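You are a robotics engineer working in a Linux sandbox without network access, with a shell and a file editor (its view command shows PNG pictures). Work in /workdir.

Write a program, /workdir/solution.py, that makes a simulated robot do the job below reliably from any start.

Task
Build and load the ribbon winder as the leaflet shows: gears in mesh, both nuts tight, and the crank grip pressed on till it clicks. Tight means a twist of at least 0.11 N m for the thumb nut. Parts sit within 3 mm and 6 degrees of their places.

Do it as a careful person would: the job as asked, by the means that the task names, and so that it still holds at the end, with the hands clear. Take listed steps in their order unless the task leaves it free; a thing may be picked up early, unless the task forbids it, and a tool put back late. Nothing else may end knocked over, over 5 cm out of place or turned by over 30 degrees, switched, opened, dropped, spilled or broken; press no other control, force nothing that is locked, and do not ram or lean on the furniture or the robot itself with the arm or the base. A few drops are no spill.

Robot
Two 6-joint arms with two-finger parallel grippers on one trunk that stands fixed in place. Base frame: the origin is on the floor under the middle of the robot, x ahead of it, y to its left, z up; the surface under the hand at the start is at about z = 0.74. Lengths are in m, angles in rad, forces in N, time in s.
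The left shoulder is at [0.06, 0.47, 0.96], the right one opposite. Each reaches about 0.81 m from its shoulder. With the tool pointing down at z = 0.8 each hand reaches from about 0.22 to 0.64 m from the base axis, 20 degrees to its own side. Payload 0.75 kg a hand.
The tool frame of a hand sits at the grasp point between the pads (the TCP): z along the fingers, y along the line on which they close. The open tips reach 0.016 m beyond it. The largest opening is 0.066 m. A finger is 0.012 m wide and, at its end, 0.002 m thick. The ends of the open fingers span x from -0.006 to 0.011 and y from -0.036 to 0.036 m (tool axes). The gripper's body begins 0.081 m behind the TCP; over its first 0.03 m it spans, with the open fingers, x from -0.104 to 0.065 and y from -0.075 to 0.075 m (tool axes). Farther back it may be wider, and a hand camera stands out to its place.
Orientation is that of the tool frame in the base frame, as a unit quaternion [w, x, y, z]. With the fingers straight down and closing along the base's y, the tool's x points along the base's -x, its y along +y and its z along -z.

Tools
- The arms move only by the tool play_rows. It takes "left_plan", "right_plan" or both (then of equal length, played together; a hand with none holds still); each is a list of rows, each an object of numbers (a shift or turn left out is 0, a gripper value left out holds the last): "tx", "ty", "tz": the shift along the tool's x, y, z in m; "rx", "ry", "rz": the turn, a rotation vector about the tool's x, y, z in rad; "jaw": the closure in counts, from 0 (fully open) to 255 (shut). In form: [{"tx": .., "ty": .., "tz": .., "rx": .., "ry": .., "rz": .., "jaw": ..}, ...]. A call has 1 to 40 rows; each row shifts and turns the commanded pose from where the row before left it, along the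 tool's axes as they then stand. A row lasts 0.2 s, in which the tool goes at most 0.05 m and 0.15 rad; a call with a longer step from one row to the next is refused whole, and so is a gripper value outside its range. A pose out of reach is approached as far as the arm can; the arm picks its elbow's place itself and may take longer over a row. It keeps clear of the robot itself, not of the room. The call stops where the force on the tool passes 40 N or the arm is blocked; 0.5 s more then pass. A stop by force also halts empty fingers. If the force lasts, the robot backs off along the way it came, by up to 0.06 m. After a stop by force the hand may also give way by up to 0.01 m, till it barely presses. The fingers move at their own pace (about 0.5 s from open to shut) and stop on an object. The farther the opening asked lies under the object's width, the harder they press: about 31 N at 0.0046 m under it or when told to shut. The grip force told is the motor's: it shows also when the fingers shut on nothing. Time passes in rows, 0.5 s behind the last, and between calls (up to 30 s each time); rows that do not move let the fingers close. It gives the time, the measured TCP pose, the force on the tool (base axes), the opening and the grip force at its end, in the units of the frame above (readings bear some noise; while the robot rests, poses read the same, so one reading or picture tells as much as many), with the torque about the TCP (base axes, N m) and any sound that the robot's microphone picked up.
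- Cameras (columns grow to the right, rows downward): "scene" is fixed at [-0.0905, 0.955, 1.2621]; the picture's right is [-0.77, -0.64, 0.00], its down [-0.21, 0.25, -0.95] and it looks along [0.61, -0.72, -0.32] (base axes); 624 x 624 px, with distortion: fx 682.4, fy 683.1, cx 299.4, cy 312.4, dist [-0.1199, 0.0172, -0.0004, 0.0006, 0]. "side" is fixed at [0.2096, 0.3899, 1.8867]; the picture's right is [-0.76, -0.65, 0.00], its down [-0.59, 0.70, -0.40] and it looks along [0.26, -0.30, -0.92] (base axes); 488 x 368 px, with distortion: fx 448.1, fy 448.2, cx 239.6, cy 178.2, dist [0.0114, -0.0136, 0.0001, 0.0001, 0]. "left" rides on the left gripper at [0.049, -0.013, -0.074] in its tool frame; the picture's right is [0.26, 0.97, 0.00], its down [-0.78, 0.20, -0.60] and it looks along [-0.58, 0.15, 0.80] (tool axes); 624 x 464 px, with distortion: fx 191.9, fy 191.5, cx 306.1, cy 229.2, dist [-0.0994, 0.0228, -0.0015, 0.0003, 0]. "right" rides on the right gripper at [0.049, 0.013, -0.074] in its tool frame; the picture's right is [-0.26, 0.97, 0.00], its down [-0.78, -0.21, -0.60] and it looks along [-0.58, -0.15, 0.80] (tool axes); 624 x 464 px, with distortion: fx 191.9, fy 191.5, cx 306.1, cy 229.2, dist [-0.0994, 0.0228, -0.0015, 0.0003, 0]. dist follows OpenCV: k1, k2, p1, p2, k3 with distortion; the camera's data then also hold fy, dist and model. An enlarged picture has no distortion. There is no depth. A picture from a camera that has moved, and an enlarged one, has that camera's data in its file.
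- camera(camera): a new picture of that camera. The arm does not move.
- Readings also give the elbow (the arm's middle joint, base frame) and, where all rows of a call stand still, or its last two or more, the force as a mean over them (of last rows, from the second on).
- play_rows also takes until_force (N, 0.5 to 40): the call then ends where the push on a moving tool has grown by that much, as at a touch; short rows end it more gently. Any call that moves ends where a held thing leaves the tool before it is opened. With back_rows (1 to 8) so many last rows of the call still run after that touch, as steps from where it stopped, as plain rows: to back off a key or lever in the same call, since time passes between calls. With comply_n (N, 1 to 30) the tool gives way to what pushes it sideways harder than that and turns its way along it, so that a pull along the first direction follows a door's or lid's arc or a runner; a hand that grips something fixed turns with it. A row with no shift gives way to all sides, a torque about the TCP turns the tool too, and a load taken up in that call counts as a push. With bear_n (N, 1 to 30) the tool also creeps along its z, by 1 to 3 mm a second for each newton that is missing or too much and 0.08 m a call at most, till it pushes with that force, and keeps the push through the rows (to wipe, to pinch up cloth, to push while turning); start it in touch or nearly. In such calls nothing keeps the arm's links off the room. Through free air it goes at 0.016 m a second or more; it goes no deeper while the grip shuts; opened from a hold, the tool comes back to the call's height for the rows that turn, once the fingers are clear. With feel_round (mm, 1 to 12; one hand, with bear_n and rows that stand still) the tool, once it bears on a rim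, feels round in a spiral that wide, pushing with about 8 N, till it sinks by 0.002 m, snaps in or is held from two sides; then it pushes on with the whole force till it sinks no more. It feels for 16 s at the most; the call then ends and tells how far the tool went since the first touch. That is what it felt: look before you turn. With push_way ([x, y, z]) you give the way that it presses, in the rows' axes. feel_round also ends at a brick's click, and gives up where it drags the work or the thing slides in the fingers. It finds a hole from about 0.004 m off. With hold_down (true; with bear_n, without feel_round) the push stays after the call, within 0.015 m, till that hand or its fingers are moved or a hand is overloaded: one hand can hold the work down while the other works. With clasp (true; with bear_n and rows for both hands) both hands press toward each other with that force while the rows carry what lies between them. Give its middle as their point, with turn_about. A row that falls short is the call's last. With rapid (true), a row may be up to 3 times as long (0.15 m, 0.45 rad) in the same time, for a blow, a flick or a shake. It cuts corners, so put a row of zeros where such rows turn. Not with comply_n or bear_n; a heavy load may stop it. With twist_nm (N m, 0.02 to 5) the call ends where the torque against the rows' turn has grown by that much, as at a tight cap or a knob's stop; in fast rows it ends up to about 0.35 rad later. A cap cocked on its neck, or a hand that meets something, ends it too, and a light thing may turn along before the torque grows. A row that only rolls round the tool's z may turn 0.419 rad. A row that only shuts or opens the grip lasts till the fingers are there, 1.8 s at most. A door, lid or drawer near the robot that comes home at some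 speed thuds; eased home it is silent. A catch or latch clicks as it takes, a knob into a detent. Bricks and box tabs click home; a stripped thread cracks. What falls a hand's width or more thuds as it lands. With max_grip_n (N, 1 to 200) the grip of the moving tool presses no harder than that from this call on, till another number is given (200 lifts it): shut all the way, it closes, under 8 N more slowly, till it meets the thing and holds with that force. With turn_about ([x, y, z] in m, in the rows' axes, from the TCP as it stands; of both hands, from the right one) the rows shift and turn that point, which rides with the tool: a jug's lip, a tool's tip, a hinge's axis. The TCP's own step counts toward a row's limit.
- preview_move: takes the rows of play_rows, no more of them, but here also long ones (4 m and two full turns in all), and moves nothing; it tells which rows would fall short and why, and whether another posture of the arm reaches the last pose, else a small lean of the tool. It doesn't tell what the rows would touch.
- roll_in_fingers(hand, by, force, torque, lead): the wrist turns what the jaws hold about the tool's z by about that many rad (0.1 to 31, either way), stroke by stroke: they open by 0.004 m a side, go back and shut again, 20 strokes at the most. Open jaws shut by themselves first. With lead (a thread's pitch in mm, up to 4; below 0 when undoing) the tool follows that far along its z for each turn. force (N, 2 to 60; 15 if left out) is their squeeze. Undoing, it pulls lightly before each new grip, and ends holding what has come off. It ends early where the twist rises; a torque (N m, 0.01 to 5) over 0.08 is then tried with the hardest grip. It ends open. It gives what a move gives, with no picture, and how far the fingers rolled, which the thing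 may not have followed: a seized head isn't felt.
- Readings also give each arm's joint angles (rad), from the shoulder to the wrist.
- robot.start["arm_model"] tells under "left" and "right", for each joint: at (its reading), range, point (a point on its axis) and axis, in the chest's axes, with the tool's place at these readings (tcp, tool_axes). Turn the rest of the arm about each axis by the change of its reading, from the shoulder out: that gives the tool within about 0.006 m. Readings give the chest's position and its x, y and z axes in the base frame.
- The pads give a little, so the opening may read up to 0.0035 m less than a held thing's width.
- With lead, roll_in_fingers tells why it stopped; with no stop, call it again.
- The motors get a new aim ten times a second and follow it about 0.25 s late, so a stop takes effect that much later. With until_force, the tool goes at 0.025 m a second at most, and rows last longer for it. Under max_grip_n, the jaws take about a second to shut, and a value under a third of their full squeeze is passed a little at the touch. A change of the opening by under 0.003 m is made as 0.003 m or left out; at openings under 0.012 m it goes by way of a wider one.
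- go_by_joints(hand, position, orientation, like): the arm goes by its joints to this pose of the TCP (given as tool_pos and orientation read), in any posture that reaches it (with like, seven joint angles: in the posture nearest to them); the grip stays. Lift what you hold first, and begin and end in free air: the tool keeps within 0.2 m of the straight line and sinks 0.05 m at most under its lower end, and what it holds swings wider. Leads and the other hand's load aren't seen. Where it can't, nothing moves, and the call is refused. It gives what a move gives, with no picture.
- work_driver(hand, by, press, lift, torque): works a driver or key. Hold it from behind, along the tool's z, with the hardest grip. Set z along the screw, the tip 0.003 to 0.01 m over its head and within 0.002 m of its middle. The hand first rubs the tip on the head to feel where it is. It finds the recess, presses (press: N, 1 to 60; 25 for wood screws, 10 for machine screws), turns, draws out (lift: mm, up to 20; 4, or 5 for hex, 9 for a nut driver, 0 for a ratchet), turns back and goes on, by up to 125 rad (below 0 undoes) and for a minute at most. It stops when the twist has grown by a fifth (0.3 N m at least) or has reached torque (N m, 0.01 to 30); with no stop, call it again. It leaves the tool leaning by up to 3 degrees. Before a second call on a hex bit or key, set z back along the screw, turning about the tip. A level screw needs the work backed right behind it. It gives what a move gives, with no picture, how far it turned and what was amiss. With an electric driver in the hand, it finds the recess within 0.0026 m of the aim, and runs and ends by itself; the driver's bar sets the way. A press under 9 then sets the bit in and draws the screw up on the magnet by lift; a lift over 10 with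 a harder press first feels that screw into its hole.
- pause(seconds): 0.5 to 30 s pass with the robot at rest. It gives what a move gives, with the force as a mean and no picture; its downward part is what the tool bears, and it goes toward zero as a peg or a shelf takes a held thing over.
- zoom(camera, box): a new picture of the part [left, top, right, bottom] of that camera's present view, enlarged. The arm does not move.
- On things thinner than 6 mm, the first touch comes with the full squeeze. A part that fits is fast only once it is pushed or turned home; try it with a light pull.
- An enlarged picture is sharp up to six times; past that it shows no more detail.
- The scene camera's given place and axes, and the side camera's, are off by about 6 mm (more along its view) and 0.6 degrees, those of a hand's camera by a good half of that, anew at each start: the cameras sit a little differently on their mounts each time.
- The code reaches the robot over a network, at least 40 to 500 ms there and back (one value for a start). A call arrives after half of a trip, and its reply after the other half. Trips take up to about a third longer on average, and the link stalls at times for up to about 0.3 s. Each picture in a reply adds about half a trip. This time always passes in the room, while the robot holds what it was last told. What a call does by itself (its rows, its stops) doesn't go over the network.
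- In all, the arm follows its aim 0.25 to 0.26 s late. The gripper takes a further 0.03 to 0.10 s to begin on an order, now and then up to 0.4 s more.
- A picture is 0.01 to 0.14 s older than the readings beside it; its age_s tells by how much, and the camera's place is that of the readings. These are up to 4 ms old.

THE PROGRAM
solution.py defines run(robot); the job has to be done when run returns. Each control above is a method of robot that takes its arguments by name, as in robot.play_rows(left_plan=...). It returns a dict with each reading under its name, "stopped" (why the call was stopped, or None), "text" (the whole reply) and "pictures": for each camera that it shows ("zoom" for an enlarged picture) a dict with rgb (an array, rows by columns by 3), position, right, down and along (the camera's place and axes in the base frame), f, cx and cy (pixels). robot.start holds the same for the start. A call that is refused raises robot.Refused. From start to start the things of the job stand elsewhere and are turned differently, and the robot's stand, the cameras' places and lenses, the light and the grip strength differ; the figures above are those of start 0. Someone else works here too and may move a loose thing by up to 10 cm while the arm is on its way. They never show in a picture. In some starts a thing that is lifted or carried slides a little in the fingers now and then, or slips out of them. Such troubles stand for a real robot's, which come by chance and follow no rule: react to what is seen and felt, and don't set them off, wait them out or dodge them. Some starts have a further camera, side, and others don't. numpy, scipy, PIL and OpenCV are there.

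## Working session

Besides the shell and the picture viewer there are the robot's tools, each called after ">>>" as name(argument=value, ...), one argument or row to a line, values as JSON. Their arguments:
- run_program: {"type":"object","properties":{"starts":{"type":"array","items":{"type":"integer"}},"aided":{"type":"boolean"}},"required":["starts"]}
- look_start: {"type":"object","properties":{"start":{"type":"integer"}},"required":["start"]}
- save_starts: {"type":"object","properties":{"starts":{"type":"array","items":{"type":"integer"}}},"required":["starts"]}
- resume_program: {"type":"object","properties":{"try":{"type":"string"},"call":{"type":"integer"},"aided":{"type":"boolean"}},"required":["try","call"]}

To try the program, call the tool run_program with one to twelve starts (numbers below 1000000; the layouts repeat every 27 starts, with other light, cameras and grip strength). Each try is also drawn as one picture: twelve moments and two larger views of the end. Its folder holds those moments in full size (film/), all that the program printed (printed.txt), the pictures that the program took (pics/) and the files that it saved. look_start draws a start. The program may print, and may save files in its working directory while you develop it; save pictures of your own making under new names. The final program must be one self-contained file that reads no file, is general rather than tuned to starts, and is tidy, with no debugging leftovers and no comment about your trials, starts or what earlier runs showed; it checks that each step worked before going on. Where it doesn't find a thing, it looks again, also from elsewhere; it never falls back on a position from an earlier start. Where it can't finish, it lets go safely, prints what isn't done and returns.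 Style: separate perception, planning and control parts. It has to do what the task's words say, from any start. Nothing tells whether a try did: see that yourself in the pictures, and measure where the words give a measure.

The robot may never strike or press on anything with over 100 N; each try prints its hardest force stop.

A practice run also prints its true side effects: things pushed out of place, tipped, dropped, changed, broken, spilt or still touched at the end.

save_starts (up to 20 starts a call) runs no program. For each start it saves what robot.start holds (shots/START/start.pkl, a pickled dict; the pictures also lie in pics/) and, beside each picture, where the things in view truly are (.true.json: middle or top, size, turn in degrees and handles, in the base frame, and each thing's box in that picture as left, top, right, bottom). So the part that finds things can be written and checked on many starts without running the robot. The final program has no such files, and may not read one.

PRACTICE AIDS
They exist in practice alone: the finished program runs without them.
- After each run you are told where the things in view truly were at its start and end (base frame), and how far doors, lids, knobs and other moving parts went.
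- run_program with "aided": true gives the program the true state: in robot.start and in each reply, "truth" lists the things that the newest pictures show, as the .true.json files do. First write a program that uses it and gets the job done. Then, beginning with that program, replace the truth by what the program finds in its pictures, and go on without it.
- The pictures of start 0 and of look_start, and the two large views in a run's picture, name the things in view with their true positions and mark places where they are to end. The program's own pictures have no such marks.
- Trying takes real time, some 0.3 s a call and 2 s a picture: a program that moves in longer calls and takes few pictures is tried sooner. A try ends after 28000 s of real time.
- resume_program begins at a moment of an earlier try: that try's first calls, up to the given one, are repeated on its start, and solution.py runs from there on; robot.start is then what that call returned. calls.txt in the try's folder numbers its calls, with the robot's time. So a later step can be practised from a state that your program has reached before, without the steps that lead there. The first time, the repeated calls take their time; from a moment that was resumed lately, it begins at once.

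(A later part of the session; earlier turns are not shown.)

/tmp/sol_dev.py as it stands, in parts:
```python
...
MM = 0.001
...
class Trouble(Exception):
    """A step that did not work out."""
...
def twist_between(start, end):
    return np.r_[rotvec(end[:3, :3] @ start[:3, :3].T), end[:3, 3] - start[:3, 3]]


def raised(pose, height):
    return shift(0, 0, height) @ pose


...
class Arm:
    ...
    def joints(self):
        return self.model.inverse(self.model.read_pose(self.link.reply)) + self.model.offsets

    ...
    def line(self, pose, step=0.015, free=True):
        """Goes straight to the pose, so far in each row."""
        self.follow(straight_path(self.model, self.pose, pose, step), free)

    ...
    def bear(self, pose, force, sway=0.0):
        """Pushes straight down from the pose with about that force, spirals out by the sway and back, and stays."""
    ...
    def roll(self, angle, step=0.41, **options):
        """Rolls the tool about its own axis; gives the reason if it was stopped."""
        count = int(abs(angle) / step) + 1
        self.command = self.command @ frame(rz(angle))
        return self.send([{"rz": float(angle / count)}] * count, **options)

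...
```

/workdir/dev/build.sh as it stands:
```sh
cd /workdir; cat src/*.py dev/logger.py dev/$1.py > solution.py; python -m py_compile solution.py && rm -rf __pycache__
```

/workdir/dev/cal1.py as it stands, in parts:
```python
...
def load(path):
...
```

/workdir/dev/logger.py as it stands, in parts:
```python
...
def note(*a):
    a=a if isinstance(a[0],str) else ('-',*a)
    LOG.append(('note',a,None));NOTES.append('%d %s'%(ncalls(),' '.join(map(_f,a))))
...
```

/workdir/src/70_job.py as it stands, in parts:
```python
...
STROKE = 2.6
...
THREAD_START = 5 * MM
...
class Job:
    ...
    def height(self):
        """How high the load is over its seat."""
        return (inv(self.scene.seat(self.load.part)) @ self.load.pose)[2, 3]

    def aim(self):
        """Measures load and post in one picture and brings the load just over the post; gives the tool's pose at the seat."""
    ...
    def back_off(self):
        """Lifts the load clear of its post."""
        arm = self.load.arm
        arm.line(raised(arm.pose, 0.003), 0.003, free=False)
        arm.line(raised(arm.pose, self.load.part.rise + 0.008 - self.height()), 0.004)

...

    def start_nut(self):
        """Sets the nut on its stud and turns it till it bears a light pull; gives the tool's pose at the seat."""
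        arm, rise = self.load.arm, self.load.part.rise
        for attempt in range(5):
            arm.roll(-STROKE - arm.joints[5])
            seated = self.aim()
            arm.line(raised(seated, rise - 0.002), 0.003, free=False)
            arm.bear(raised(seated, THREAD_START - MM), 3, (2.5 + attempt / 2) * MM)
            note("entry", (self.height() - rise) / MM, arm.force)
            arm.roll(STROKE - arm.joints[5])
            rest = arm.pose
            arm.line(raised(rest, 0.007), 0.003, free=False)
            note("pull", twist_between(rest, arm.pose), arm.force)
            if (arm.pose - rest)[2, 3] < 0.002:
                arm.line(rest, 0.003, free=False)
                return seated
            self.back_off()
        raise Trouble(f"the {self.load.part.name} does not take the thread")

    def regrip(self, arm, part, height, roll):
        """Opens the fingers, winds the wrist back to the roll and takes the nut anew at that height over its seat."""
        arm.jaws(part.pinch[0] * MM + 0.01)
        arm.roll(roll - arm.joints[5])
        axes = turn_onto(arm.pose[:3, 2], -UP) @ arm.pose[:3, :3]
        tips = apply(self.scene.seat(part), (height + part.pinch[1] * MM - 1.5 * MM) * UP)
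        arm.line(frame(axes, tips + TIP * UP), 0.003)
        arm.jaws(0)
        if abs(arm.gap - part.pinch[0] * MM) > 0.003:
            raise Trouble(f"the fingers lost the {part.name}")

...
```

```bash
cd /workdir && cat src/20_shapes.py src/25_scene.py src/50_plan.py
```

```text
# ======================================================================================
# Models of the things
# ======================================================================================

FIELD_STEP, FIELD_RIM = 0.1 * MM, 0.03


class Shape:
    """A thing made of upright cylinders, with the edges that it shows. Given in millimetres.

    solids: (radius, bottom, top, x, y); rims: (radius, height, x, y); paths: polylines.
    """

    def __init__(self, solids=(), rims=(), paths=(), step=1.5):
        self.solids = np.array([(*solid, 0, 0)[:5] for solid in solids], float).reshape(-1, 5) * MM
        self.step = step * MM
        points, tangents = [], []
        for radius, height, x, y in ((*rim, 0, 0)[:4] for rim in rims):
            ring = circle(int(np.clip(2 * np.pi * radius / step, 14, 56)))
            points.append((ring * radius + [x, y, height]) * MM)
            tangents.append(np.cross(UP, ring))
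        for path in paths:
            for start, end in itertools.pairwise(np.array(path, float) * MM):
                line, along = self.segment(start, end)
                points.append(line)
                tangents.append(along)
        self.points, self.tangents = np.vstack(points), np.vstack(tangents)

    def skin(self):
        """Points all over the solids' surface."""
        rings = []
        for radius, bottom, top, x, y in self.solids:
            section = [(radius, z) for z in np.arange(bottom, top, 2 * MM)]
            section += [(r, z) for r in np.arange(radius, 0, -1.2 * MM) for z in (bottom, top)]
            rings += [circle(int(r / MM * 5) + 3) * r + [x, y, z] for r, z in section]
        return np.vstack(rings)

    def joined(self, shape, pose):
        """This shape with another, upright one standing in it."""
        whole = Shape.__new__(Shape)
        solids = shape.solids.copy()
        solids[:, 1:3] += pose[2, 3]
        solids[:, 3:] = solids[:, 3:] @ pose[:2, :2].T + pose[:2, 3]
        whole.step, whole.solids = self.step, np.vstack([self.solids, solids])
        whole.points = np.vstack([self.points, apply(pose, shape.points)])
        whole.tangents = np.vstack([self.tangents, shape.tangents @ pose[:3, :3].T])
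        return whole

    def segment(self, start, end):
        count = max(1, round(norm(end - start) / self.step))
        shares = (np.arange(count)[:, None] + 0.5) / count
        return start + (end - start) * shares, np.tile(unit(end - start), (count, 1))

    def outline(self, eye):
        """Pieces of the curved sides' outline as seen from the eye."""
        for radius, bottom, top, x, y in self.solids:
            toward = eye[:2] - (x, y)
            if top - bottom > 4 * MM and norm(toward) > 1.5 * radius:
                for angle in bearing(toward) + np.array([1, -1]) * np.arccos(radius / norm(toward)):
                    foot = np.array([x + radius * np.cos(angle), y + radius * np.sin(angle), 0])
                    yield self.segment(foot + (bottom + MM) * UP, foot + (top - MM) * UP)

    def edges(self, eye):
        """Points and tangents of the edges that show from the eye, all in the shape's own frame."""
        pieces = [(self.points, self.tangents), *self.outline(eye)]
        points, tangents = (np.vstack(column) for column in zip(*pieces))
        shown = ~self.hides(points, eye, -0.15 * MM)
        return points[shown], tangents[shown]

    def hides(self, points, eye, margin):
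        """Which of the points a solid, grown by the margin, hides from the eye."""
        radius, bottom, top = self.solids[:, :3].T
        way = (eye - points)[:, None]
        start = points[:, None, :2] - self.solids[:, 3:]
        a = np.sum(way[..., :2] ** 2, -1) + 1e-12
        b = np.sum(way[..., :2] * start, -1)
        root = np.sqrt(np.maximum(b * b - a * (np.sum(start ** 2, -1) - (radius + margin) ** 2), 0))
        levels = np.array([bottom - margin - points[:, 2:], top + margin - points[:, 2:]]) / (way[..., 2] + 1e-12)
        enter = np.maximum(np.maximum((-b - root) / a, levels.min(0)), 0)
        leave = np.minimum(np.minimum((-b + root) / a, levels.max(0)), 1)
        return (enter < leave).any(1)


class Lathe(Shape):
    """A smoothly turned thing, given by (radius, height) along its profile."""

    def __init__(self, profile, rims):
        super().__init__([(min(a[0], b[0]), a[1], b[1]) for a, b in itertools.pairwise(profile)], rims)
        self.profile = np.array(profile) * MM

    def outline(self, eye):
        pieces = [self.segment(start, end) for start, end in itertools.pairwise(self.profile)]
        (radius, height), (widening, rise) = (np.vstack(column).T for column in zip(*pieces))
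        cosine = (radius + widening / rise * (eye[2] - height)) / (norm(eye[:2]) + 1e-9)
        keep = abs(cosine) < 1
        for sign in (1, -1):
            angle = bearing(eye) + sign * np.arccos(np.clip(cosine, -1, 1))
            points = np.c_[radius * np.cos(angle), radius * np.sin(angle), height]
            normals = np.c_[rise * np.cos(angle), rise * np.sin(angle), -widening]
            yield points[keep], unit(np.cross(normals, eye - points))[keep]

    def field(self):
        """The distance from the surface, below zero inside, on a grid of heights and radii round the thing."""
        radii, heights = np.meshgrid(*(np.arange(low + FIELD_STEP / 2, 0.08, FIELD_STEP) for low in (0, -FIELD_RIM)))
        inside = radii < np.interp(heights, self.profile[:, 1], self.profile[:, 0], 0, 0)
        cells = ndimage.distance_transform_edt(~inside) - ndimage.distance_transform_edt(inside)
        return (cells - 0.5 * np.sign(cells)) * FIELD_STEP

    def passing(self, eye, rays):
        """How far each ray from the eye passes beside the thing; below zero where it goes through."""
        half = self.profile[-1, 1] / 2
        depths = (rays @ (half * UP - eye))[:, None] + np.linspace(-half, half, 90)
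        points = eye + rays[:, None] * depths[..., None]
        cells = np.array([points[..., 2] + FIELD_RIM, norm(points[..., :2])]) / FIELD_STEP - 0.5
        return ndimage.map_coordinates(self.field, cells, order=1, mode="nearest").min(1)


def circle(count):
    angles = np.linspace(0, 2 * np.pi, count, endpoint=False)
    return np.c_[np.cos(angles), np.sin(angles), 0 * angles]


def rectangle(length, width, height):
    return [(x * length / 2, y * width / 2, height) for x, y in ((-1, -1), (1, -1), (1, 1), (-1, 1), (-1, -1))]


BOARD_SIZE = (259.3, 229.3, 14)
PLATE_SIZE = (223.9, 98.9, 9.6)
BOARD = Shape(paths=[rectangle(*BOARD_SIZE)], step=10)
PLATE = Shape(paths=[rectangle(*PLATE_SIZE)], step=8)


CRANK_X, IDLER_X, SPINDLE_X, SUPPLY_X = 72.4, 24.4, -6.1, -77.0
BASE = Shape(
    solids=[(7, 9.6, 13, x) for x in (CRANK_X, IDLER_X, SPINDLE_X)]
    + [(3, 13, 37.5, CRANK_X), (2.5, 37.5, 46.5, CRANK_X), (3, 13, 30, IDLER_X), (3, 13, 76.5, SPINDLE_X),
       (2.5, 76.5, 85, SPINDLE_X), (9, 9.6, 35, SUPPLY_X), (26, 35, 38, SUPPLY_X), (4.5, 38, 69, SUPPLY_X),
       (2.5, 9.6, 69, -40.5, -38)],
    rims=[(7, 13, x) for x in (CRANK_X, IDLER_X, SPINDLE_X)] + [(26, 38, SUPPLY_X), (26, 35, SUPPLY_X)],
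    paths=[rectangle(*PLATE_SIZE)], step=3.5)
PIN_X = 22.0
LARGE_GEAR = Shape(solids=[(32, 2, 6), (26.4, 0, 8), (11, 8, 23.9), (4.6, 8, 10, PIN_X), (3, 10, 22, PIN_X)],
                   rims=[(26.4, 8), (11, 8), (11, 23.9), (3.25, 24)])
HUB = Shape(solids=[(11, 8, 23.9)], rims=[(11, 23.9)])
PIN = Shape(solids=[(4.6, 8, 10), (3, 10, 22)], rims=[(4.6, 8), (4.6, 10), (3, 10), (3, 21), (2.2, 22)], step=1)
SMALL_GEAR = Shape(solids=[(19.6, 2, 6), (14.4, 0, 8), (8, 8, 17.9)], rims=[(14.4, 8), (8, 8), (8, 17.9), (3.25, 18)])
SPINDLE = Shape(solids=[(14.5, 2, 6), (7, 0, 22), (28.5, 22, 25), (4.95, 25, 63)],
                rims=[(28.5, 22), (28.5, 25), (4.95, 25), (4.95, 62.2), (3.25, 63)])
CORE = Shape(solids=[(20.3, 0, 25)], rims=[(20.3, 0), (20.3, 25), (6.1, 25)])
FLANGE = Shape(solids=[(28.6, 0, 3), (11, 3, 12)], rims=[(28.6, 0), (28.6, 3), (11, 3), (11, 12), (5.35, 12)])
ROLL = Shape(solids=[(28.5, 0, 25)], rims=[(28.5, 0.3), (28.5, 25), (6, 25)])
NUT = Shape(solids=[(7, 0, 4), (12.15, 4, 13)], rims=[(7, 0), (12.15, 4.2), (12.15, 12.9), (2.8, 13)])
GRIP = Lathe(profile=[(6.5, 0), (6.5, 11), (6, 30), (7.5, 40), (7.5, 47.2), (7.1, 48.5), (6.3, 49.3), (5, 49.8)],
             rims=[(6.5, 0), (6.5, 10.8), (5, 49.8)])


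def squashed_core(gap, across):
    """The card core as fingers with that gap, closing along a line of its own frame, press it to an oval."""
    narrow = min(1, (gap / MM + 1.5) / 40.6)
    ring = np.vstack([circle(40), circle(1)]) * (1 + 0.4 * (1 - narrow), narrow, 0) @ rz(np.pi / 2 - bearing(across))
    return Shape([(20.2 * narrow, 0, 25)], paths=[ring * r + z * UP for r, z in ((20.3, 0), (20.3, 25), (6.1, 25))], step=3)


@dataclass(eq=False)
class Part:
    """A loose part of the kit and its place on the base. Sizes in millimetres."""
    name: str
    shape: Shape
    colour: str
    blob: tuple        # radius of its patch of colour, and the patch's height over the ground
    pinch: tuple       # width and height at which the fingers take it
    post: tuple        # the x of its post on the base, the post's top and the part's seat
    rights_from: int   # the lean, in degrees, from which it falls upright
    squeeze: float = FULL_SQUEEZE
    pose: np.ndarray = None
    mounted: bool = False

    @property
    def middle(self):
        return UP * self.shape.solids[:, 2].max() / 2

    @property
    def rise(self):
        """How far its post reaches above its seat."""
        return (self.post[1] - self.post[2]) * MM

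    @property
    def centre(self):
        return apply(self.pose, self.middle)

    @property
    def radius(self):
        return norm(self.shape.skin - self.middle).max()


def make_kit():
    """The parts in the leaflet's order."""
    return [Part("large gear", LARGE_GEAR, "white", (28, 9), (22, 17), (CRANK_X, 46.5, 13), 65),
            Part("small gear", SMALL_GEAR, "yellow", (17, 9), (16, 14), (IDLER_X, 30, 13), 65),
            Part("geared spindle", SPINDLE, "black", (27, 24), (10, 32), (SPINDLE_X, 85, 13), 0),
            Part("empty core", CORE, "white", (19, 24), (40.6, 15), (SPINDLE_X, 85, 38), 50, squeeze=2),
            Part("top flange", FLANGE, "blue", (27, 4), (22, 9), (SPINDLE_X, 85, 63), 80),
            Part("spindle nut", NUT, "yellow", (11, 9), (24.5, 5.5), (SPINDLE_X, 85, 76.5), 50),
            Part("crank nut", NUT, "yellow", (11, 9), (24.5, 5.5), (CRANK_X, 46.5, 37.5), 50),
            Part("crank grip", GRIP, "red", (12, 8), (14, 36), (CRANK_X, 35, 23), 0),
            Part("supply roll", ROLL, "red", (28, 22), (57, 15), (SUPPLY_X, 69, 38), 50, squeeze=6)]

MAP_AREA = ((0.0, 0.92), (-0.8, 0.8))
SEARCH_AREA = ((0.17, 0.8), (-0.62, 0.58))
NEAR_EDGE = 0.19
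MAP_STEP = 1.5 * MM
MAP_CORNER = np.array(MAP_AREA)[:, 0]


def ground_grid(height, step, area):
    xs, ys = (np.arange(low, high, step) for low, high in area)
    return np.dstack([*np.meshgrid(xs, ys, indexing="ij"), np.full((len(xs), len(ys)), height)])


def disc(radius, step):
    return cv2.getStructuringElement(cv2.MORPH_ELLIPSE, (2 * round(radius / step) + 1,) * 2)


class Relief:
    """The height of what stands on the table, at each place."""

    def __init__(self, table):
        self.heights = np.full(np.int32(np.ptp(MAP_AREA, axis=1) / MAP_STEP), table, np.float32)

    def cells(self, points):
        cells = np.clip(np.rint((points[..., :2] - MAP_CORNER) / MAP_STEP), 0, np.array(self.heights.shape) - 1)
        return cells[..., 0].astype(int), cells[..., 1].astype(int)

    def add_slab(self, pose, size):
        corners = apply(pose, np.array(rectangle(*size)[:4]) * MM)
        cv2.fillConvexPoly(self.heights, np.int32(self.cells(corners))[::-1].T.copy(), float(corners[:, 2].mean()))

    def add_points(self, points):
        np.maximum.at(self.heights, self.cells(points), points[:, 2])

    def under(self, points):
        return self.heights[self.cells(points)]

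    def resting(self, shape, pose):
        """The pose, let down or lifted till the shape rests on the relief."""
        points = apply(pose, shape.skin)
        return raised(pose, np.percentile(self.under(points) - points[:, 2], 99))

    def bears(self, shape, pose):
        """Whether the shape would stay as it is when let down on the relief."""
        points = apply(self.resting(shape, pose), shape.skin)
        feet = points[points[:, 2] - self.under(points) < 1.5 * MM, :2]
        return cv2.pointPolygonTest(cv2.convexHull(np.float32(feet / MM)), points[:, :2].mean(0) / MM, True) > -3


class Scene:
    """What is known of the things on the table."""

    def __init__(self, boards, base):
        self.boards, self.base = boards, base
        self.table = boards[0][2, 3]
        self.parts = make_kit()

    def holds(self, points, beyond=0.135):
        """Which points lie in the kit's part of the table, at most so far beyond the boards' middles."""
        xs, ys = np.array([board[:2, 3] for board in self.boards]).T
        return ((points[..., 0] > NEAR_EDGE + 0.02) & (points[..., 0] < xs.max() + beyond)
                & (points[..., 1] > ys.min() - 0.27) & (points[..., 1] < ys.max() + 0.25))

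    def bodies(self, without=()):
        """Shape and pose of the base and of each part whose place is known."""
        return [(BASE, self.base)] + [(part.shape, part.pose) for part in self.parts
                                      if part.pose is not None and part not in without]

    def ground(self):
        relief = Relief(self.table)
        relief.add_slab(self.base, PLATE_SIZE)
        for board in self.boards:
            relief.add_slab(board, BOARD_SIZE)
        return relief

    def relief(self, without=()):
        relief = self.ground()
        for shape, pose in self.bodies(without):
            relief.add_points(apply(pose, shape.skin))
        return relief

    def seat(self, part):
        """The pose that the part is to have on the base."""
        x, _, height = np.array(part.post) * MM
        place = np.array([x, 0, height])
        if part.shape is GRIP:
            place += rz(yaw_of(inv(self.base) @ self.parts[0].pose)) @ (PIN_X * MM, 0, 0)
        return self.base @ shift(*place)

    def height(self, part):
        """How high the part is over its seat."""
        return (inv(self.seat(part)) @ part.pose)[2, 3]

    def is_seated(self, part):
        return part.mounted and self.height(part) < 2.5 * MM

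    def move_base(self, pose):
        for part in self.parts:
            if part.mounted:
                part.pose = pose @ inv(self.base) @ part.pose
        self.base = pose

# ======================================================================================
# Planning
# ======================================================================================

MARGINS = (0.012, 0.006, 0.003, 0.0015)
OPENING = 0.016
RELEASE = 0.008
UPRIGHT_REACH = 0.565
< truncated lines 320-365 >
...)) > np.ptp(USED_RANGE, axis=1) / 2).any():
            return np.inf
        worst = max(worst, 8 * max(0, 0.95 - q[2]) ** 2 + 0.15 * q[5] ** 2 + 0.5 * q[3] ** 2 + 4 * max(0, 0.5 - q[4])
                    + 20 * max(0, q[1] - 1.12))
    return worst


def pose_cost(model, room, pose, gap, own=None):
    """The cost of having the open gripper at the pose: posture, tilt and nearness to things."""
    tilt = np.arccos(np.clip(-pose[2, 2], -1, 1))
    if tilt > 56 * DEG or abs(pose[2, 1]) > 0.5:
        return np.inf
    cost = strain(model, pose) + tilt ** 2 + 8 * pose[2, 1] ** 2
    if cost == np.inf or own and not (own.clearance(pose, gap) and own.clearance(pose, gap - OPENING + RELEASE)):
        return np.inf
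    clearance = room.clearance(pose, gap)
    return cost + 0.005 / clearance if clearance else np.inf


@dataclass
class Take:
    """How one arm takes a part."""
    cost: float
    model: ArmModel
    pose: np.ndarray       # the tool's
    swung: np.ndarray      # the part's, once the fingers are shut
    grasp: np.ndarray      # the tool's in the part's frame, but for a turn about the part's axis
    width: float
    opening: float


@dataclass
class Move:
    """How a part is taken, and the pose in which it is put down."""
    cost: float
    take: Take
    goal: np.ndarray
    staging: bool = False

    @property
    def put(self):
        return self.goal @ self.take.grasp


def grasps(part, staging):
    """Ways to pinch a part, each as the tool's pose in the part's frame, the width pinched and a cost."""
    if part.shape is NUT and not staging:
        return [(hand_pose((-PINCH[0], 0, (part.pinch[1] - 1.5) * MM), 0), part.pinch[0] * MM, 0)]
    tilts = [0, 10, 20, 30, 40, 45, 50] if lean_of(part.pose) < 10 * DEG else range(-180, 180, 5)
    ways = []
    for cost, (width, height) in enumerate([part.pinch] + SPARE_PINCHES.get(part.shape, []) * staging):
        for tilt in tilts:
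            depth = 4 if cost else 1.5
            if part.shape is GRIP:
                depth = np.interp(abs(abs(tilt) - 90), (0, 20, 50), (4.8, 3.7, 2.4))
            ways.append((hand_pose(height * MM * UP, 0, tilt * DEG) @ shift(0, 0, depth * MM), width * MM, cost))
    if part.shape is GRIP and staging:
        across = frame(rot((np.pi / 2, 0, 0)), part.middle)
        ways += [(across @ hand_pose(-3 * MM * UP, yaw), 2 * part.middle[2], 1) for yaw in (0, np.pi)]
    return ways


def plan_takes(scene, models, part, staging, skew=0, slack=0):
    """The ways to take a part, cheapest first.

    With a skew, the closing fingers swing it round by that angle. They may come to rest the slack too high.
    """
    sunk = slack + np.clip((scene.ground().resting(part.shape, part.pose) - part.pose)[2, 3], 0, 3 * MM)
    pose, alone = raised(part.pose, sunk), Relief(0)
    alone.add_points(apply(pose, part.shape.skin))
    room, own = Room(scene.relief([part])), Room(alone, MARGINS[-1:])
    takes = []
    for grasp, width, extra in grasps(part, staging):
        opening = (width + 0.01 * abs(np.sin(skew))) / np.cos(skew) + OPENING
        tips = [pose @ spin @ grasp @ shift(*PINCH) for spin in SPINS]
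        tools = [frame(rz(skew) @ tip[:3, :3], tip[:3, 3]) @ shift(*-PINCH) for tip in tips]
        for model in models if opening < FULL_GAP or not skew else ():
            costs = [pose_cost(model, room, tool, opening, own) for tool in tools]
            if min(costs) < np.inf:
                tool, spin = raised(tools[np.argmin(costs)], -sunk), SPINS[np.argmin(costs)]
                takes.append(Take(min(costs) + extra, model, tool, tool @ inv(spin @ grasp), grasp, width, opening))
    return sorted(takes, key=lambda take: take.cost)


def cheapest_put(model, room, grasp, gap, goals):
    """The cost and the part's pose for the best of the goals, each a pose with a cost of its own."""
    poses = [(goal @ spin, extra) for goal, extra in goals for spin in SPINS]
    return min(((extra + pose_cost(model, room, pose @ grasp, gap), pose) for pose, extra in poses),
               key=lambda put: put[0], default=(np.inf, None))


def plan_move(room, takes, goals):
    """The cheapest way to bring a part to one of the goals by one of the takes, or None."""
    best = Move(np.inf, None, None)
    for take in takes:
        if take.cost + min((extra for _, extra in goals), default=np.inf) < best.cost:
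            cost, goal = cheapest_put(take.model, room, take.grasp, take.width + OPENING, goals)
            best = min(best, Move(take.cost + cost, take, goal), key=lambda move: move.cost)
    return best if best.take else None


def plan_put(scene, model, part, held, width, tiers):
    """The tool's pose and the part's for bringing a held part to a goal of the first list that has one in reach."""
    room = Room(scene.relief([part]))
    for goals in tiers:
        cost, goal = cheapest_put(model, room, inv(held), width + OPENING, goals)
        if cost < np.inf:
            return goal @ inv(held), goal
    raise Trouble(f"the {part.name} cannot be put down as it is held")


def aligned(tool, held, goal):
    """The tool's pose, changed as little as can be, that puts the held part's origin and axis at the goal's."""
    axes = tool[:3, :3] @ held[:3, :3]
    return frame(turn_onto(axes[:, 2], goal[:3, 2]) @ axes, goal[:3, 3]) @ inv(held)


def plan_look(scene, models, point):
    """An arm and a pose of its tool from which its camera sees the point well."""
    room = Room(scene.relief())
    options = [(model, hand_pose(point + height * UP, bearing(point - model.shoulder), tilt * DEG) @ shift(0, 0, -back))
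               for model in models for height in (0.03, 0.06) for tilt in (0, 15, 30, 45) for back in (0.01, 0.05)]
    costs = [pose_cost(model, room, pose, FULL_GAP) + 20 * norm(pose[:3, 3] - point) for model, pose in options]
    if min(costs) == np.inf:
        raise Trouble("a thing lies out of reach")
    model, pose = options[np.argmin(costs)]
    return model.side, pose


def staging_spots(scene, models, part, keep_out):
    """A few free, flat places, each with a cost for how unhandy it is for the right arm."""
    ground, patch = scene.ground(), disc(0.045, MAP_STEP)
    rough = cv2.dilate(scene.relief([part]).heights, patch) - cv2.erode(ground.heights, patch)
    spots = ground_grid(0, 0.015, ((0.3, 0.6), (-0.5, 0.45))).reshape(-1, 3)
    spots[:, 2] = ground.under(spots)
    spots = spots[(rough[ground.cells(spots)] < MM) & scene.holds(spots) & ~plate_covers(scene.base, spots, 0.05)]
    spots = spots[~keep_out(spots, 0.05)]
    away = norm((spots - models[0].shoulder)[:, :2])
    costs = 8 * abs(away - 0.47) + 30 * np.maximum(away - 0.53, 0) + 2 * norm((spots - scene.base[:3, 3])[:, :2])
    chosen = []
    for index in np.argsort(costs):
        if all(norm(spots[index] - other) > 0.1 for other, _ in chosen):
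            chosen.append((spots[index], costs[index]))
    return chosen


def staging_tiers(scene, models, part, keep_out):
    """Lists of goals on free places: upright, then leaning so that the part falls upright, then on its side,
    then further over.

    A goal on its side also costs what it then takes to pick the part up for standing it up.
    """
    spots, ground, room = staging_spots(scene, models, part, keep_out), scene.ground(), Room(scene.relief([part]))

    def leaning(lean, some):
        return [(raised(ground.resting(part.shape, frame(turn, spot) @ shift(*-part.middle)), MM * (lean > 0)), cost)
                for turn in attitudes([lean], 30) for spot, cost in some]

    def next_cost(goal):
        tools = [goal @ hand_pose(part.pinch[1] * MM * UP, spin, tilt * DEG) for spin in (0, np.pi) for tilt in (-40, 50)]
        return min(pose_cost(model, room, tool, part.pinch[0] * MM + OPENING) for model in models for tool in tools)

    yield leaning(0, spots[:3])
    yield leaning(0, spots[3:])
    for lean in range(20, part.rights_from + 1, 15):
        yield leaning(lean, spots[:2])
    if part.shape in (GRIP, NUT):
        for some in (spots[:2], spots[2:6]):
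            yield [(goal, cost + next_cost(goal)) for goal, cost in leaning(89, some)]
    for lean in range(105, 181, 15):
        yield leaning(lean, spots[:2])


def plan_staging(scene, models, part, keep_out):
    """A move that leaves the part handier than it is, or None."""
    room = Room(scene.relief([part]))
    skews = [(0,), (20, -20), (40, -40), (55, -55)] if part.shape is GRIP else [(0,)]
    for slack, some in itertools.product((0, 2.5 * MM), skews):
        takes = [take for skew in some for take in plan_takes(scene, models, part, True, skew * DEG, slack)]
        for goals in staging_tiers(scene, models, part, keep_out) if takes else ():
            move = plan_move(room, takes, goals)
            if move:
                move.staging = True
                return move
    return None


def plan_fetch(scene, models, part):
    """The move that brings the part to its seat or, failing that, to a handier place; None if there is neither."""
    takes = plan_takes(scene, models, part, False)
    return (plan_move(Room(scene.relief([part])), takes, [(scene.seat(part), 0)])
            or plan_staging(scene, models, part, nowhere))


def nowhere(points, margin):
    return np.zeros(len(points), bool)


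def plate_covers(pose, points, margin):
    local = apply(inv(pose), points)[..., :2]
    return norm(np.maximum(abs(local) - np.array(PLATE_SIZE[:2]) * MM / 2, 0)) < margin


def base_in_reach(models, base, slack=0.0):
    """Whether the right hand reaches both studs from straight above, and the left its posts at a slant."""
    posts = apply(base, np.array([[x, 0, 0] for x in (CRANK_X, SPINDLE_X, SUPPLY_X)]) * MM)
    right, left = (norm((posts - model.shoulder)[:, :2]) for model in models)
    return right[:2].max() < UPRIGHT_REACH - 0.01 + slack and left[1:].max() < 0.68 + slack


def plan_drag(scene, models):
    """Poses of the base along the way to where the hands reach its posts, clear of the boards."""
    rims = np.vstack([apply(board, BOARD.points) for board in scene.boards])
    corners = np.array(rectangle(*PLATE_SIZE)) * MM
    start, ways = scene.base, []
    for x, y in ground_grid(0, 0.01, ((0.27, 0.46), (-0.16, 0.08))).reshape(-1, 3)[:, :2]:
        end = frame(start[:3, :3], (x, y, start[2, 3]))
        if base_in_reach(models, end) and apply(end, corners)[:, 0].min() > NEAR_EDGE + 0.02:
            for bend in (0, 0.5, 1):
                knee = frame(start[:3, :3], start[:3, 3] + (bend * (x - start[0, 3]), 0, 0))
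                way = [between(a, b, share) for a, b in ((start, knee), (knee, end)) for share in (0.25, 0.5, 0.75, 1)]
                tight = sum(plate_covers(pose, rims, margin).any() / margin
                            for pose in way[1:] if pose[0, 3] < start[0, 3] - 0.01 for margin in (0.002, 0.012, 0.03))
                ways.append((norm(end[:3, 3] - start[:3, 3]) + 0.01 * bend + 0.0003 * tight, way))
    if not ways:
        raise Trouble("there is no place for the base within reach")
    return min(ways, key=lambda way: way[0])[1]


def plan_towing_grasp(scene, models):
    """The arm and the tool's pose for pulling the base by its tall shaft, as low as can be."""
    room = Room(scene.relief())
    shaft = apply(scene.base, (SPINDLE_X * MM, 0, 0))
    options = []
    for model, height, turn, tilt in itertools.product(models, (36, 44, 52, 62), range(-30, 31, 10), range(0, 51, 5)):
        heading = bearing(shaft - model.shoulder) + turn * DEG
        pose = hand_pose(shaft + height * MM * UP, heading, tilt * DEG) @ shift(0, 0, 8 * MM)
        options.append((pose_cost(model, room, pose, 0.024) + height / 15 + (turn / 30) ** 2, model.side, pose))
    cost, side, pose = min(options, key=lambda option: option[0])
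    if cost == np.inf:
        raise Trouble("the base is out of reach")
    return side, pose


def towing_pose(model, grasp, start, base):
    """The tool's pose, from its grasp of the base at the start, when the base has come to a new pose."""
    shaft = (SPINDLE_X * MM, 0, 0)
    turn = bearing(apply(base, shaft) - model.shoulder) - bearing(apply(start, shaft) - model.shoulder)
    return shift(*apply(base, shaft)[:2], 0) @ frame(rz(turn)) @ shift(*-apply(start, shaft)[:2], 0) @ grasp


def eased(count):
    """Shares of a way for so many rows at full speed, with a gentle start and end."""
    steps = np.r_[0.4, np.ones(max(0, count - 1)), 0.5, 0.2] if count > 1 else np.array([0.7, 0.3])
    return np.cumsum(steps) / steps.sum()


def joints_for(model, pose):
    q = model.inverse(pose)
    if q is None:
        raise Trouble(f"the {model.side} arm cannot reach that far")
    return q


def joints_toward(model, pose):
    """Joint angles for the pose or, where the arm would be all but stretched, for one nearer the shoulder."""
    wrist = pose[:3, 3] - HAND * pose[:3, 2] - model.shoulder
    excess = norm(wrist[:2]) - np.sqrt(0.6035 ** 2 - wrist[2] ** 2)
    return joints_for(model, shift(*(-max(0, excess) * unit(wrist[:2])), 0) @ pose)


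def straight_path(model, start, end, step):
    """Joint angles, row by row, that take the tool straight from one pose to another."""
    whole = twist_between(start, end)
    count = int(max(norm(whole[3:]) / step, norm(whole[:3]) / (5 * step))) + 1
    return [joints_toward(model, between(start, end, share)) for share in eased(count)]


def swing_path(model, start, end):
    """Joint angles, row by row, that turn evenly while the fingertips change their height evenly."""
    first, last = joints_toward(model, start), joints_toward(model, end)
    heights = apply(start, PINCH)[2], apply(end, PINCH)[2]
    rough = [model.forward(q) for q in np.linspace(first, last, 9)]
    lengths = sum(norm(twist_between(a, b).reshape(2, 3)) for a, b in itertools.pairwise(rough))
    path = []
    for share in eased(int(max(lengths / [0.12, 0.035])) + 1):
        q = first + (last - first) * share
        passed = model.forward(q)
        level = joints_toward(model, raised(passed, np.interp(share, (0, 1), heights) - apply(passed, PINCH)[2]))
        path.append(q if abs(level - q).max() > 0.5 else level)
    return path


def plan_travel(model, room, start, end, gap, load=np.zeros((0, 3))):
    """A path up from one pose, across as low as is safe, and down to another."""
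    tips = apply(start, PINCH)[2], apply(end, PINCH)[2]
    for level in min(tips) + np.arange(0, 0.2, 0.015):
        up, over = (raised(pose, max(0, level - tip)) for pose, tip in zip((start, end), tips))
        across = swing_path(model, up, over)
        poses = [model.forward(q) for a, b in itertools.pairwise(across) for q in (a, (a + b) / 2)]
        if all(room.clearance(pose, gap, load, 0.012) == MARGINS[0] for pose in poses):
            return ((straight_path(model, start, up, 0.015) if level > tips[0] else []) + across
                    + (straight_path(model, over, end, 0.015) if level > tips[1] else []))
    raise Trouble("there is no free way for the arm")
```

```bash
cd /workdir && python - <<'E'
p='src/70_job.py';s=open(p).read()
old=s[s.index("    def start_nut(self):"):s.index("    def regrip(")]
new='''    def start_nut(self):
        """Sets the nut on its stud and turns it till it bears a light pull."""
        arm, rise = self.load.arm, self.load.part.rise
        for _ in range(5):
            arm.roll(-STROKE - arm.joints[5])
            seated = self.aim()
            arm.line(raised(seated, rise - 0.002), 0.003, free=False)
            for sway in (3.5 * MM, 4.5 * MM):
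                arm.bear(raised(seated, THREAD_START - MM), 3, sway)
                note("entry", (self.height() - rise) / MM, arm.force)
                if self.height() < rise - 4.5 * MM:
                    break
            arm.roll(STROKE - arm.joints[5])
            rest = arm.pose
            arm.line(raised(rest, 0.007), 0.003, free=False)
            note("pull", twist_between(rest, arm.pose), arm.force)
            if (arm.pose - rest)[2, 3] < 3.5 * MM:
                arm.line(rest, 0.003, free=False)
                return
            self.back_off()
        raise Trouble(f"the {self.load.part.name} does not take the thread")

'''
s=s.replace(old,new);open(p,'w').write(s)
E
sh dev/build.sh full; cat dev/sum.py
```

```text
# sum.py run... : short digest of notes
import sys,re
for p in sys.argv[1:]:
    N=open(p+'/notes.txt').read().split('\n');out=[];cur=[]
    for l in N:
        w=l.split(' ',2)
        if len(w)<3: continue
        n,k,r=w;sh=re.search(r' ?(\d\.\d+|\b0\b|\b1\b) <',' '+r)
        if k in('examine','held','base','check') and sh:
            s=float(sh.group(1));lim={'examine':.5,'held':.45,'base':.42,'check':.45}[k]
            if s<lim: cur.append('%s:%s%.2f'%(n,k[0],s))
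            elif k=='examine': cur.append('e')
            if k=='check' and r.count('<')==2: cur.append('z'+r.split('<')[2].split()[2])
        elif k in('entry','felt'): cur.append('%s%.0f'%(k[0].upper(),float(r.split()[0])))
        elif k=='wrench': cur.append('W'+r.replace(' ','/'))
        elif k=='press': cur.append('P'+r.split()[0])
        elif k=='trouble': cur.append('[%s %s]'%(n,r[:70].replace('the ','').replace('stopped: stopped in','stop')))
        elif k=='done':
            m=re.match(r'(\D+) ([\d.]+)',r);out.append('%s@%s %s'%(m.group(1).split()[-1],n,' '.join(cur)));cur=[]
    print(p[5:],'|',' | '.join(out),'|| '+' '.join(cur) if cur else '')
```

>>> run_program(
  starts=[2,4,6,7,10,16],
  aided=true,
)

```text
start 2: the program ran to its end; ended at 1131 s after 624 calls; force stops 0; side effects: none; picture: runs/038_start2/film.png
truly, at the start (base frame, m): winder base middle [0.622, 0.029, 0.783], turned -21.0 degrees; large gear middle [0.665, -0.245, 0.766], turned 9.0 degrees; small gear middle [0.551, -0.308, 0.763], turned 156.0 degrees; geared spindle middle [0.67, 0.24, 0.785], turned -90.0 degrees; empty core middle [0.58, 0.264, 0.766], turned -107.0 degrees; top flange middle [0.626, 0.34, 0.76], turned -21.0 degrees; supply roll middle [0.545, 0.345, 0.766], turned -90.0 degrees; thumb nut middle [0.537, -0.41, 0.747], turned 39.0 degrees; thumb nut middle [0.572, -0.249, 0.76], turned -61.0 degrees; crank grip middle [0.689, -0.101, 0.754], turned 97.0 degrees; spool board middle [0.605, 0.29, 0.747], turned -90.0 degrees; gear board middle [0.604, -0.242, 0.747], turned -85.0 degrees
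truly, at the end (base frame, m): winder base middle [0.356, -0.033, 0.783], turned -8.0 degrees; large gear middle [0.427, -0.043, 0.765], turned 36.0 degrees; small gear middle [0.379, -0.036, 0.762], turned 152.0 degrees; geared spindle middle [0.35, -0.032, 0.784], turned -127.0 degrees; empty core middle [0.35, -0.032, 0.79], turned -172.0 degrees; top flange middle [0.35, -0.032, 0.809], turned -59.0 degrees; supply roll middle [0.279, -0.022, 0.79], turned -122.0 degrees; thumb nut middle [0.427, -0.043, 0.784], turned -175.0 degrees; thumb nut middle [0.349, -0.032, 0.823], turned 116.0 degrees; crank grip middle [0.444, -0.031, 0.788], turned -44.0 degrees; hair clip box middle [0.36, -0.655, 0.756], turned -90.0 degrees; satin petal box middle [0.26, -0.655, 0.755], turned -91.0 degrees; shipping label middle [0.465, -0.7, 0.815], turned -90.0 degrees; label feeder middle [0.491, -0.7, 0.777], turned -90.0 degrees; gear board middle [0.604, -0.242, 0.747], turned -85.0 degrees; spool board middle [0.605, 0.29, 0.747], turned -90.0 degrees
small gear, attempt 1: the small gear does not sit in its place
spindle nut, attempt 1: the fingers lost the spindle nut
spindle nut, attempt 2: the fingers lost the spindle nut
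The winder is built and loaded.

start 4: the program ran to its end; ended at 1103 s after 502 calls; force stops 0; side effects: none; picture: runs/038_start4/film.png
truly, at the start (base frame, m): winder base middle [0.527, 0.068, 0.783], turned 170.0 degrees; large gear middle [0.611, -0.187, 0.766], turned -90.0 degrees; small gear middle [0.556, -0.274, 0.763], turned 94.0 degrees; geared spindle middle [0.568, 0.232, 0.785], turned 149.0 degrees; empty core middle [0.495, 0.24, 0.766], turned -90.0 degrees; top flange middle [0.62, 0.345, 0.76], turned -90.0 degrees; supply roll middle [0.54, 0.338, 0.766], turned 12.0 degrees; thumb nut middle [0.554, -0.12, 0.76], turned -55.0 degrees; thumb nut middle [0.492, -0.192, 0.76], turned 151.0 degrees; crank grip middle [0.637, -0.075, 0.747], turned 152.0 degrees; shipping label middle [0.415, -0.7, 0.815], turned -90.0 degrees; label feeder middle [0.441, -0.7, 0.777], turned -90.0 degrees; hair clip box middle [0.31, -0.655, 0.756], turned -90.0 degrees; satin petal box middle [0.21, -0.655, 0.755], turned -91.0 degrees; brown carton left wall middle [0.32, -0.89, 0.748], turned to 2.0 degrees (shut 90.0, open 0.0); brown carton left top flap middle [0.405, -0.89, 0.748], turned to 0.0 degrees (shut 90.0, open 0.0)
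truly, at the end (base frame, m): winder base middle [0.393, -0.032, 0.783], turned -177.0 degrees; large gear middle [0.321, -0.035, 0.765], turned -64.0 degrees; small gear middle [0.37, -0.033, 0.762], turned 96.0 degrees; geared spindle middle [0.4, -0.032, 0.784], turned 118.0 degrees; empty core middle [0.401, -0.032, 0.79], turned -152.0 degrees; top flange middle [0.401, -0.032, 0.809], turned -135.0 degrees; supply roll middle [0.54, 0.338, 0.766], turned 12.0 degrees; thumb nut middle [0.322, -0.035, 0.784], turned 122.0 degrees; thumb nut middle [0.4, -0.032, 0.823], turned -44.0 degrees; crank grip middle [0.655, -0.008, 0.747], turned 175.0 degrees; hair clip box middle [0.31, -0.655, 0.756], turned -90.0 degrees; shipping label middle [0.415, -0.7, 0.815], turned -90.0 degrees; satin petal box middle [0.21, -0.655, 0.755], turned -91.0 degrees; label feeder middle [0.441, -0.7, 0.777], turned -90.0 degrees; spool board middle [0.555, 0.29, 0.747], turned -90.0 degrees; gear board middle [0.551, -0.232, 0.747], turned -90.0 degrees
truly, parts that move: brown carton left wall turns from 90 (shut) to 0 (open) degrees: 2 at the start, 2 to 2 on the way, 2 at the end; brown carton left top flap turns from 90 (shut) to 0 (open) degrees: 0 at the start, 0 to 0 on the way, 0 at the end
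crank grip, attempt 1: the fingers did not get down to the crank grip
crank grip, attempt 2: the crank grip lies where no hand can take it
crank grip, attempt 3: the crank grip lies where no hand can take it
crank grip, attempt 4: the crank grip lies where no hand can take it
crank grip, attempt 5: the crank grip lies where no hand can take it
Stopped: the crank grip could not be fitted.
Not done: crank grip, supply roll.

start 6: the program ran to its end; ended at 1389 s after 607 calls; force stops 0; side effects: none; picture: runs/038_start6/film.png
truly, at the start (base frame, m): winder base middle [0.546, 0.012, 0.783], turned 118.0 degrees; large gear middle [0.613, -0.189, 0.766], turned 132.0 degrees; small gear middle [0.617, -0.29, 0.763], turned -167.0 degrees; geared spindle middle [0.597, 0.23, 0.785], turned 20.0 degrees; empty core middle [0.495, 0.265, 0.766], turned -17.0 degrees; top flange middle [0.62, 0.345, 0.76], turned -90.0 degrees; supply roll middle [0.495, 0.345, 0.766], turned -90.0 degrees; thumb nut middle [0.716, -0.331, 0.747], turned 29.0 degrees; thumb nut middle [0.536, -0.283, 0.76], turned 63.0 degrees; crank grip middle [0.419, -0.297, 0.758], turned 162.0 degrees; spool board middle [0.555, 0.29, 0.747], turned -90.0 degrees; gear board middle [0.555, -0.25, 0.747], turned -90.0 degrees
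truly, at the end (base frame, m): winder base middle [0.313, -0.046, 0.783], turned 130.0 degrees; large gear middle [0.266, 0.009, 0.765], turned -128.0 degrees; small gear middle [0.298, -0.027, 0.762], turned -67.0 degrees; geared spindle middle [0.317, -0.051, 0.784], turned -33.0 degrees; empty core middle [0.317, -0.051, 0.79], turned -78.0 degrees; top flange middle [0.317, -0.052, 0.809], turned -145.0 degrees; supply roll middle [0.363, -0.106, 0.79], turned -104.0 degrees; thumb nut middle [0.317, -0.051, 0.823], turned -178.0 degrees; thumb nut middle [0.266, 0.009, 0.784], turned -100.0 degrees; crank grip middle [0.253, -0.007, 0.788], turned -17.0 degrees; hair clip box middle [0.31, -0.655, 0.756], turned -90.0 degrees; shipping label middle [0.415, -0.7, 0.815], turned -90.0 degrees; satin petal box middle [0.21, -0.655, 0.755], turned -91.0 degrees; label feeder middle [0.441, -0.7, 0.777], turned -90.0 degrees; spool board middle [0.555, 0.29, 0.747], turned -90.0 degrees; gear board middle [0.555, -0.25, 0.747], turned -90.0 degrees
spindle nut, attempt 1: the spindle nut was missed
crank nut, attempt 1: the fingers lost the crank nut
crank nut, attempt 2: the fingers lost the crank nut
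crank nut, attempt 3: the fingers lost the crank nut
The winder is built and loaded.

start 7: the program ran to its end; ended at 1142 s after 605 calls; force stops 0; side effects: none; picture: runs/038_start7/film.png
truly, at the start (base frame, m): winder base middle [0.542, 0.015, 0.783], turned -118.0 degrees; large gear middle [0.613, -0.283, 0.766], turned -107.0 degrees; small gear middle [0.528, -0.299, 0.763], turned 73.0 degrees; geared spindle middle [0.584, 0.244, 0.785], turned -2.0 degrees; empty core middle [0.495, 0.24, 0.766], turned -90.0 degrees; top flange middle [0.62, 0.345, 0.76], turned -90.0 degrees; supply roll middle [0.548, 0.345, 0.766], turned 179.0 degrees; thumb nut middle [0.69, -0.189, 0.752], turned 59.0 degrees; thumb nut middle [0.51, -0.227, 0.76], turned 64.0 degrees; crank grip middle [0.392, -0.234, 0.747], turned 177.0 degrees; gear board middle [0.549, -0.244, 0.747], turned -91.0 degrees
truly, at the end (base frame, m): winder base middle [0.377, -0.023, 0.783], turned -128.0 degrees; large gear middle [0.332, -0.079, 0.765], turned -117.0 degrees; small gear middle [0.362, -0.042, 0.762], turned 158.0 degrees; geared spindle middle [0.381, -0.017, 0.784], turned -90.0 degrees; empty core middle [0.381, -0.017, 0.79], turned -180.0 degrees; top flange middle [0.381, -0.017, 0.809], turned 166.0 degrees; supply roll middle [0.425, 0.038, 0.79], turned -155.0 degrees; thumb nut middle [0.332, -0.079, 0.784], turned 164.0 degrees; thumb nut middle [0.381, -0.018, 0.823], turned -110.0 degrees; crank grip middle [0.322, -0.098, 0.788], turned -131.0 degrees; hair clip box middle [0.31, -0.655, 0.756], turned -90.0 degrees; shipping label middle [0.415, -0.7, 0.815], turned -90.0 degrees; satin petal box middle [0.21, -0.655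, 0.755], turned -91.0 degrees; label feeder middle [0.441, -0.7, 0.777], turned -90.0 degrees; spool board middle [0.555, 0.29, 0.747], turned -90.0 degrees; gear board middle [0.546, -0.245, 0.747], turned -91.0 degrees
small gear, attempt 1: the small gear does not sit in its place
crank nut, attempt 1: the crank nut was missed
crank grip, attempt 1: the crank grip does not click
The winder is built and loaded.

start 10: the program ran to its end; ended at 1199 s after 530 calls; force stops 0; side effects: none; picture: runs/038_start10/film.png
truly, at the start (base frame, m): winder base middle [0.546, 0.013, 0.783], turned 108.0 degrees; large gear middle [0.582, -0.212, 0.766], turned 95.0 degrees; small gear middle [0.62, -0.31, 0.763], turned -90.0 degrees; geared spindle middle [0.612, 0.234, 0.785], turned -98.0 degrees; empty core middle [0.532, 0.24, 0.766], turned 65.0 degrees; top flange middle [0.591, 0.341, 0.76], turned 50.0 degrees; supply roll middle [0.502, 0.354, 0.766], turned -98.0 degrees; thumb nut middle [0.466, -0.375, 0.75], turned -133.0 degrees; thumb nut middle [0.53, -0.287, 0.76], turned 176.0 degrees; crank grip middle [0.702, -0.385, 0.747], turned 121.0 degrees; shipping label middle [0.415, -0.7, 0.815], turned -90.0 degrees; label feeder middle [0.441, -0.7, 0.777], turned -90.0 degrees; spool board middle [0.555, 0.292, 0.747], turned -98.0 degrees; hair clip box middle [0.31, -0.655, 0.756], turned -90.0 degrees; satin petal box middle [0.21, -0.655, 0.755], turned -91.0 degrees; brown carton left wall middle [0.32, -0.89, 0.748], turned to 2.0 degrees (shut 90.0, open 0.0)
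truly, at the end (base frame, m): winder base middle [0.304, -0.044, 0.783], turned 92.0 degrees; large gear middle [0.301, 0.028, 0.765], turned 123.0 degrees; small gear middle [0.303, -0.02, 0.762], turned -36.0 degrees; geared spindle middle [0.304, -0.051, 0.784], turned -128.0 degrees; empty core middle [0.304, -0.051, 0.79], turned 32.0 degrees; top flange middle [0.304, -0.051, 0.809], turned 11.0 degrees; supply roll middle [0.308, -0.122, 0.79], turned -138.0 degrees; thumb nut middle [0.301, 0.028, 0.784], turned 3.0 degrees; thumb nut middle [0.304, -0.051, 0.823], turned 3.0 degrees; crank grip middle [0.29, 0.046, 0.788], turned -55.0 degrees; hair clip box middle [0.31, -0.655, 0.756], turned -90.0 degrees; shipping label middle [0.415, -0.7, 0.815], turned -90.0 degrees; satin petal box middle [0.21, -0.655, 0.755], turned -91.0 degrees; label feeder middle [0.441, -0.7, 0.777], turned -90.0 degrees; spool board middle [0.555, 0.292, 0.747], turned -98.0 degrees; gear board middle [0.555, -0.25, 0.747], turned -90.0 degrees
truly, parts that move: brown carton left wall turns from 90 (shut) to 0 (open) degrees: 2 at the start, 2 to 2 on the way, 2 at the end; brown carton left top flap turns from 90 (shut) to 0 (open) degrees: 0 at the start, 0 to 0 on the way, 0 at the end
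top flange, attempt 1: the top flange was missed
The winder is built and loaded.

start 16: the program ran to its end; ended at 1029 s after 531 calls; force stops 0; side effects: none; picture: runs/038_start16/film.png
truly, at the start (base frame, m): winder base middle [0.522, -0.001, 0.783], turned -85.0 degrees; large gear middle [0.595, -0.213, 0.766], turned -91.0 degrees; small gear middle [0.525, -0.306, 0.763], turned 153.0 degrees; geared spindle middle [0.586, 0.23, 0.785], turned 176.0 degrees; empty core middle [0.495, 0.24, 0.766], turned -90.0 degrees; top flange middle [0.609, 0.355, 0.76], turned 103.0 degrees; supply roll middle [0.495, 0.345, 0.766], turned -90.0 degrees; thumb nut middle [0.446, -0.203, 0.76], turned -133.0 degrees; thumb nut middle [0.585, -0.303, 0.76], turned -6.0 degrees; crank grip middle [0.676, -0.114, 0.747], turned 165.0 degrees; shipping label middle [0.415, -0.7, 0.815], turned -90.0 degrees; label feeder middle [0.441, -0.7, 0.777], turned -90.0 degrees; hair clip box middle [0.31, -0.655, 0.756], turned -90.0 degrees; satin petal box middle [0.21, -0.655, 0.755], turned -91.0 degrees; brown carton left wall middle [0.32, -0.89, 0.748], turned to 2.0 degrees (shut 90.0, open 0.0); brown carton left top flap middle [0.405, -0.89, 0.748], turned to 0.0 degrees (shut 90.0, open 0.0)
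truly, at the end (base frame, m): winder base middle [0.365, -0.027, 0.783], turned -89.0 degrees; large gear middle [0.366, -0.098, 0.765], turned -82.0 degrees; small gear middle [0.365, -0.05, 0.762], turned -154.0 degrees; geared spindle middle [0.365, -0.02, 0.784], turned 142.0 degrees; empty core middle [0.365, -0.02, 0.79], turned -128.0 degrees; top flange middle [0.365, -0.019, 0.809], turned 49.0 degrees; supply roll middle [0.363, 0.051, 0.79], turned -155.0 degrees; thumb nut middle [0.366, -0.099, 0.784], turned 35.0 degrees; thumb nut middle [0.365, -0.02, 0.823], turned -169.0 degrees; crank grip middle [0.37, -0.12, 0.788], turned -74.0 degrees; hair clip box middle [0.31, -0.655, 0.756], turned -90.0 degrees; shipping label middle [0.415, -0.7, 0.815], turned -90.0 degrees; satin petal box middle [0.21, -0.655, 0.755], turned -91.0 degrees; label feeder middle [0.441, -0.7, 0.777], turned -90.0 degrees; gear board middle [0.535, -0.258, 0.747], turned -91.0 degrees; spool board middle [0.555, 0.29, 0.747], turned -90.0 degrees
truly, parts that move: brown carton left wall turns from 90 (shut) to 0 (open) degrees: 2 at the start, 2 to 2 on the way, 2 at the end; brown carton left top flap turns from 90 (shut) to 0 (open) degrees: 0 at the start, 0 to 0 on the way, 0 at the end
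crank grip, attempt 1: the crank grip does not click
The winder is built and loaded.
```

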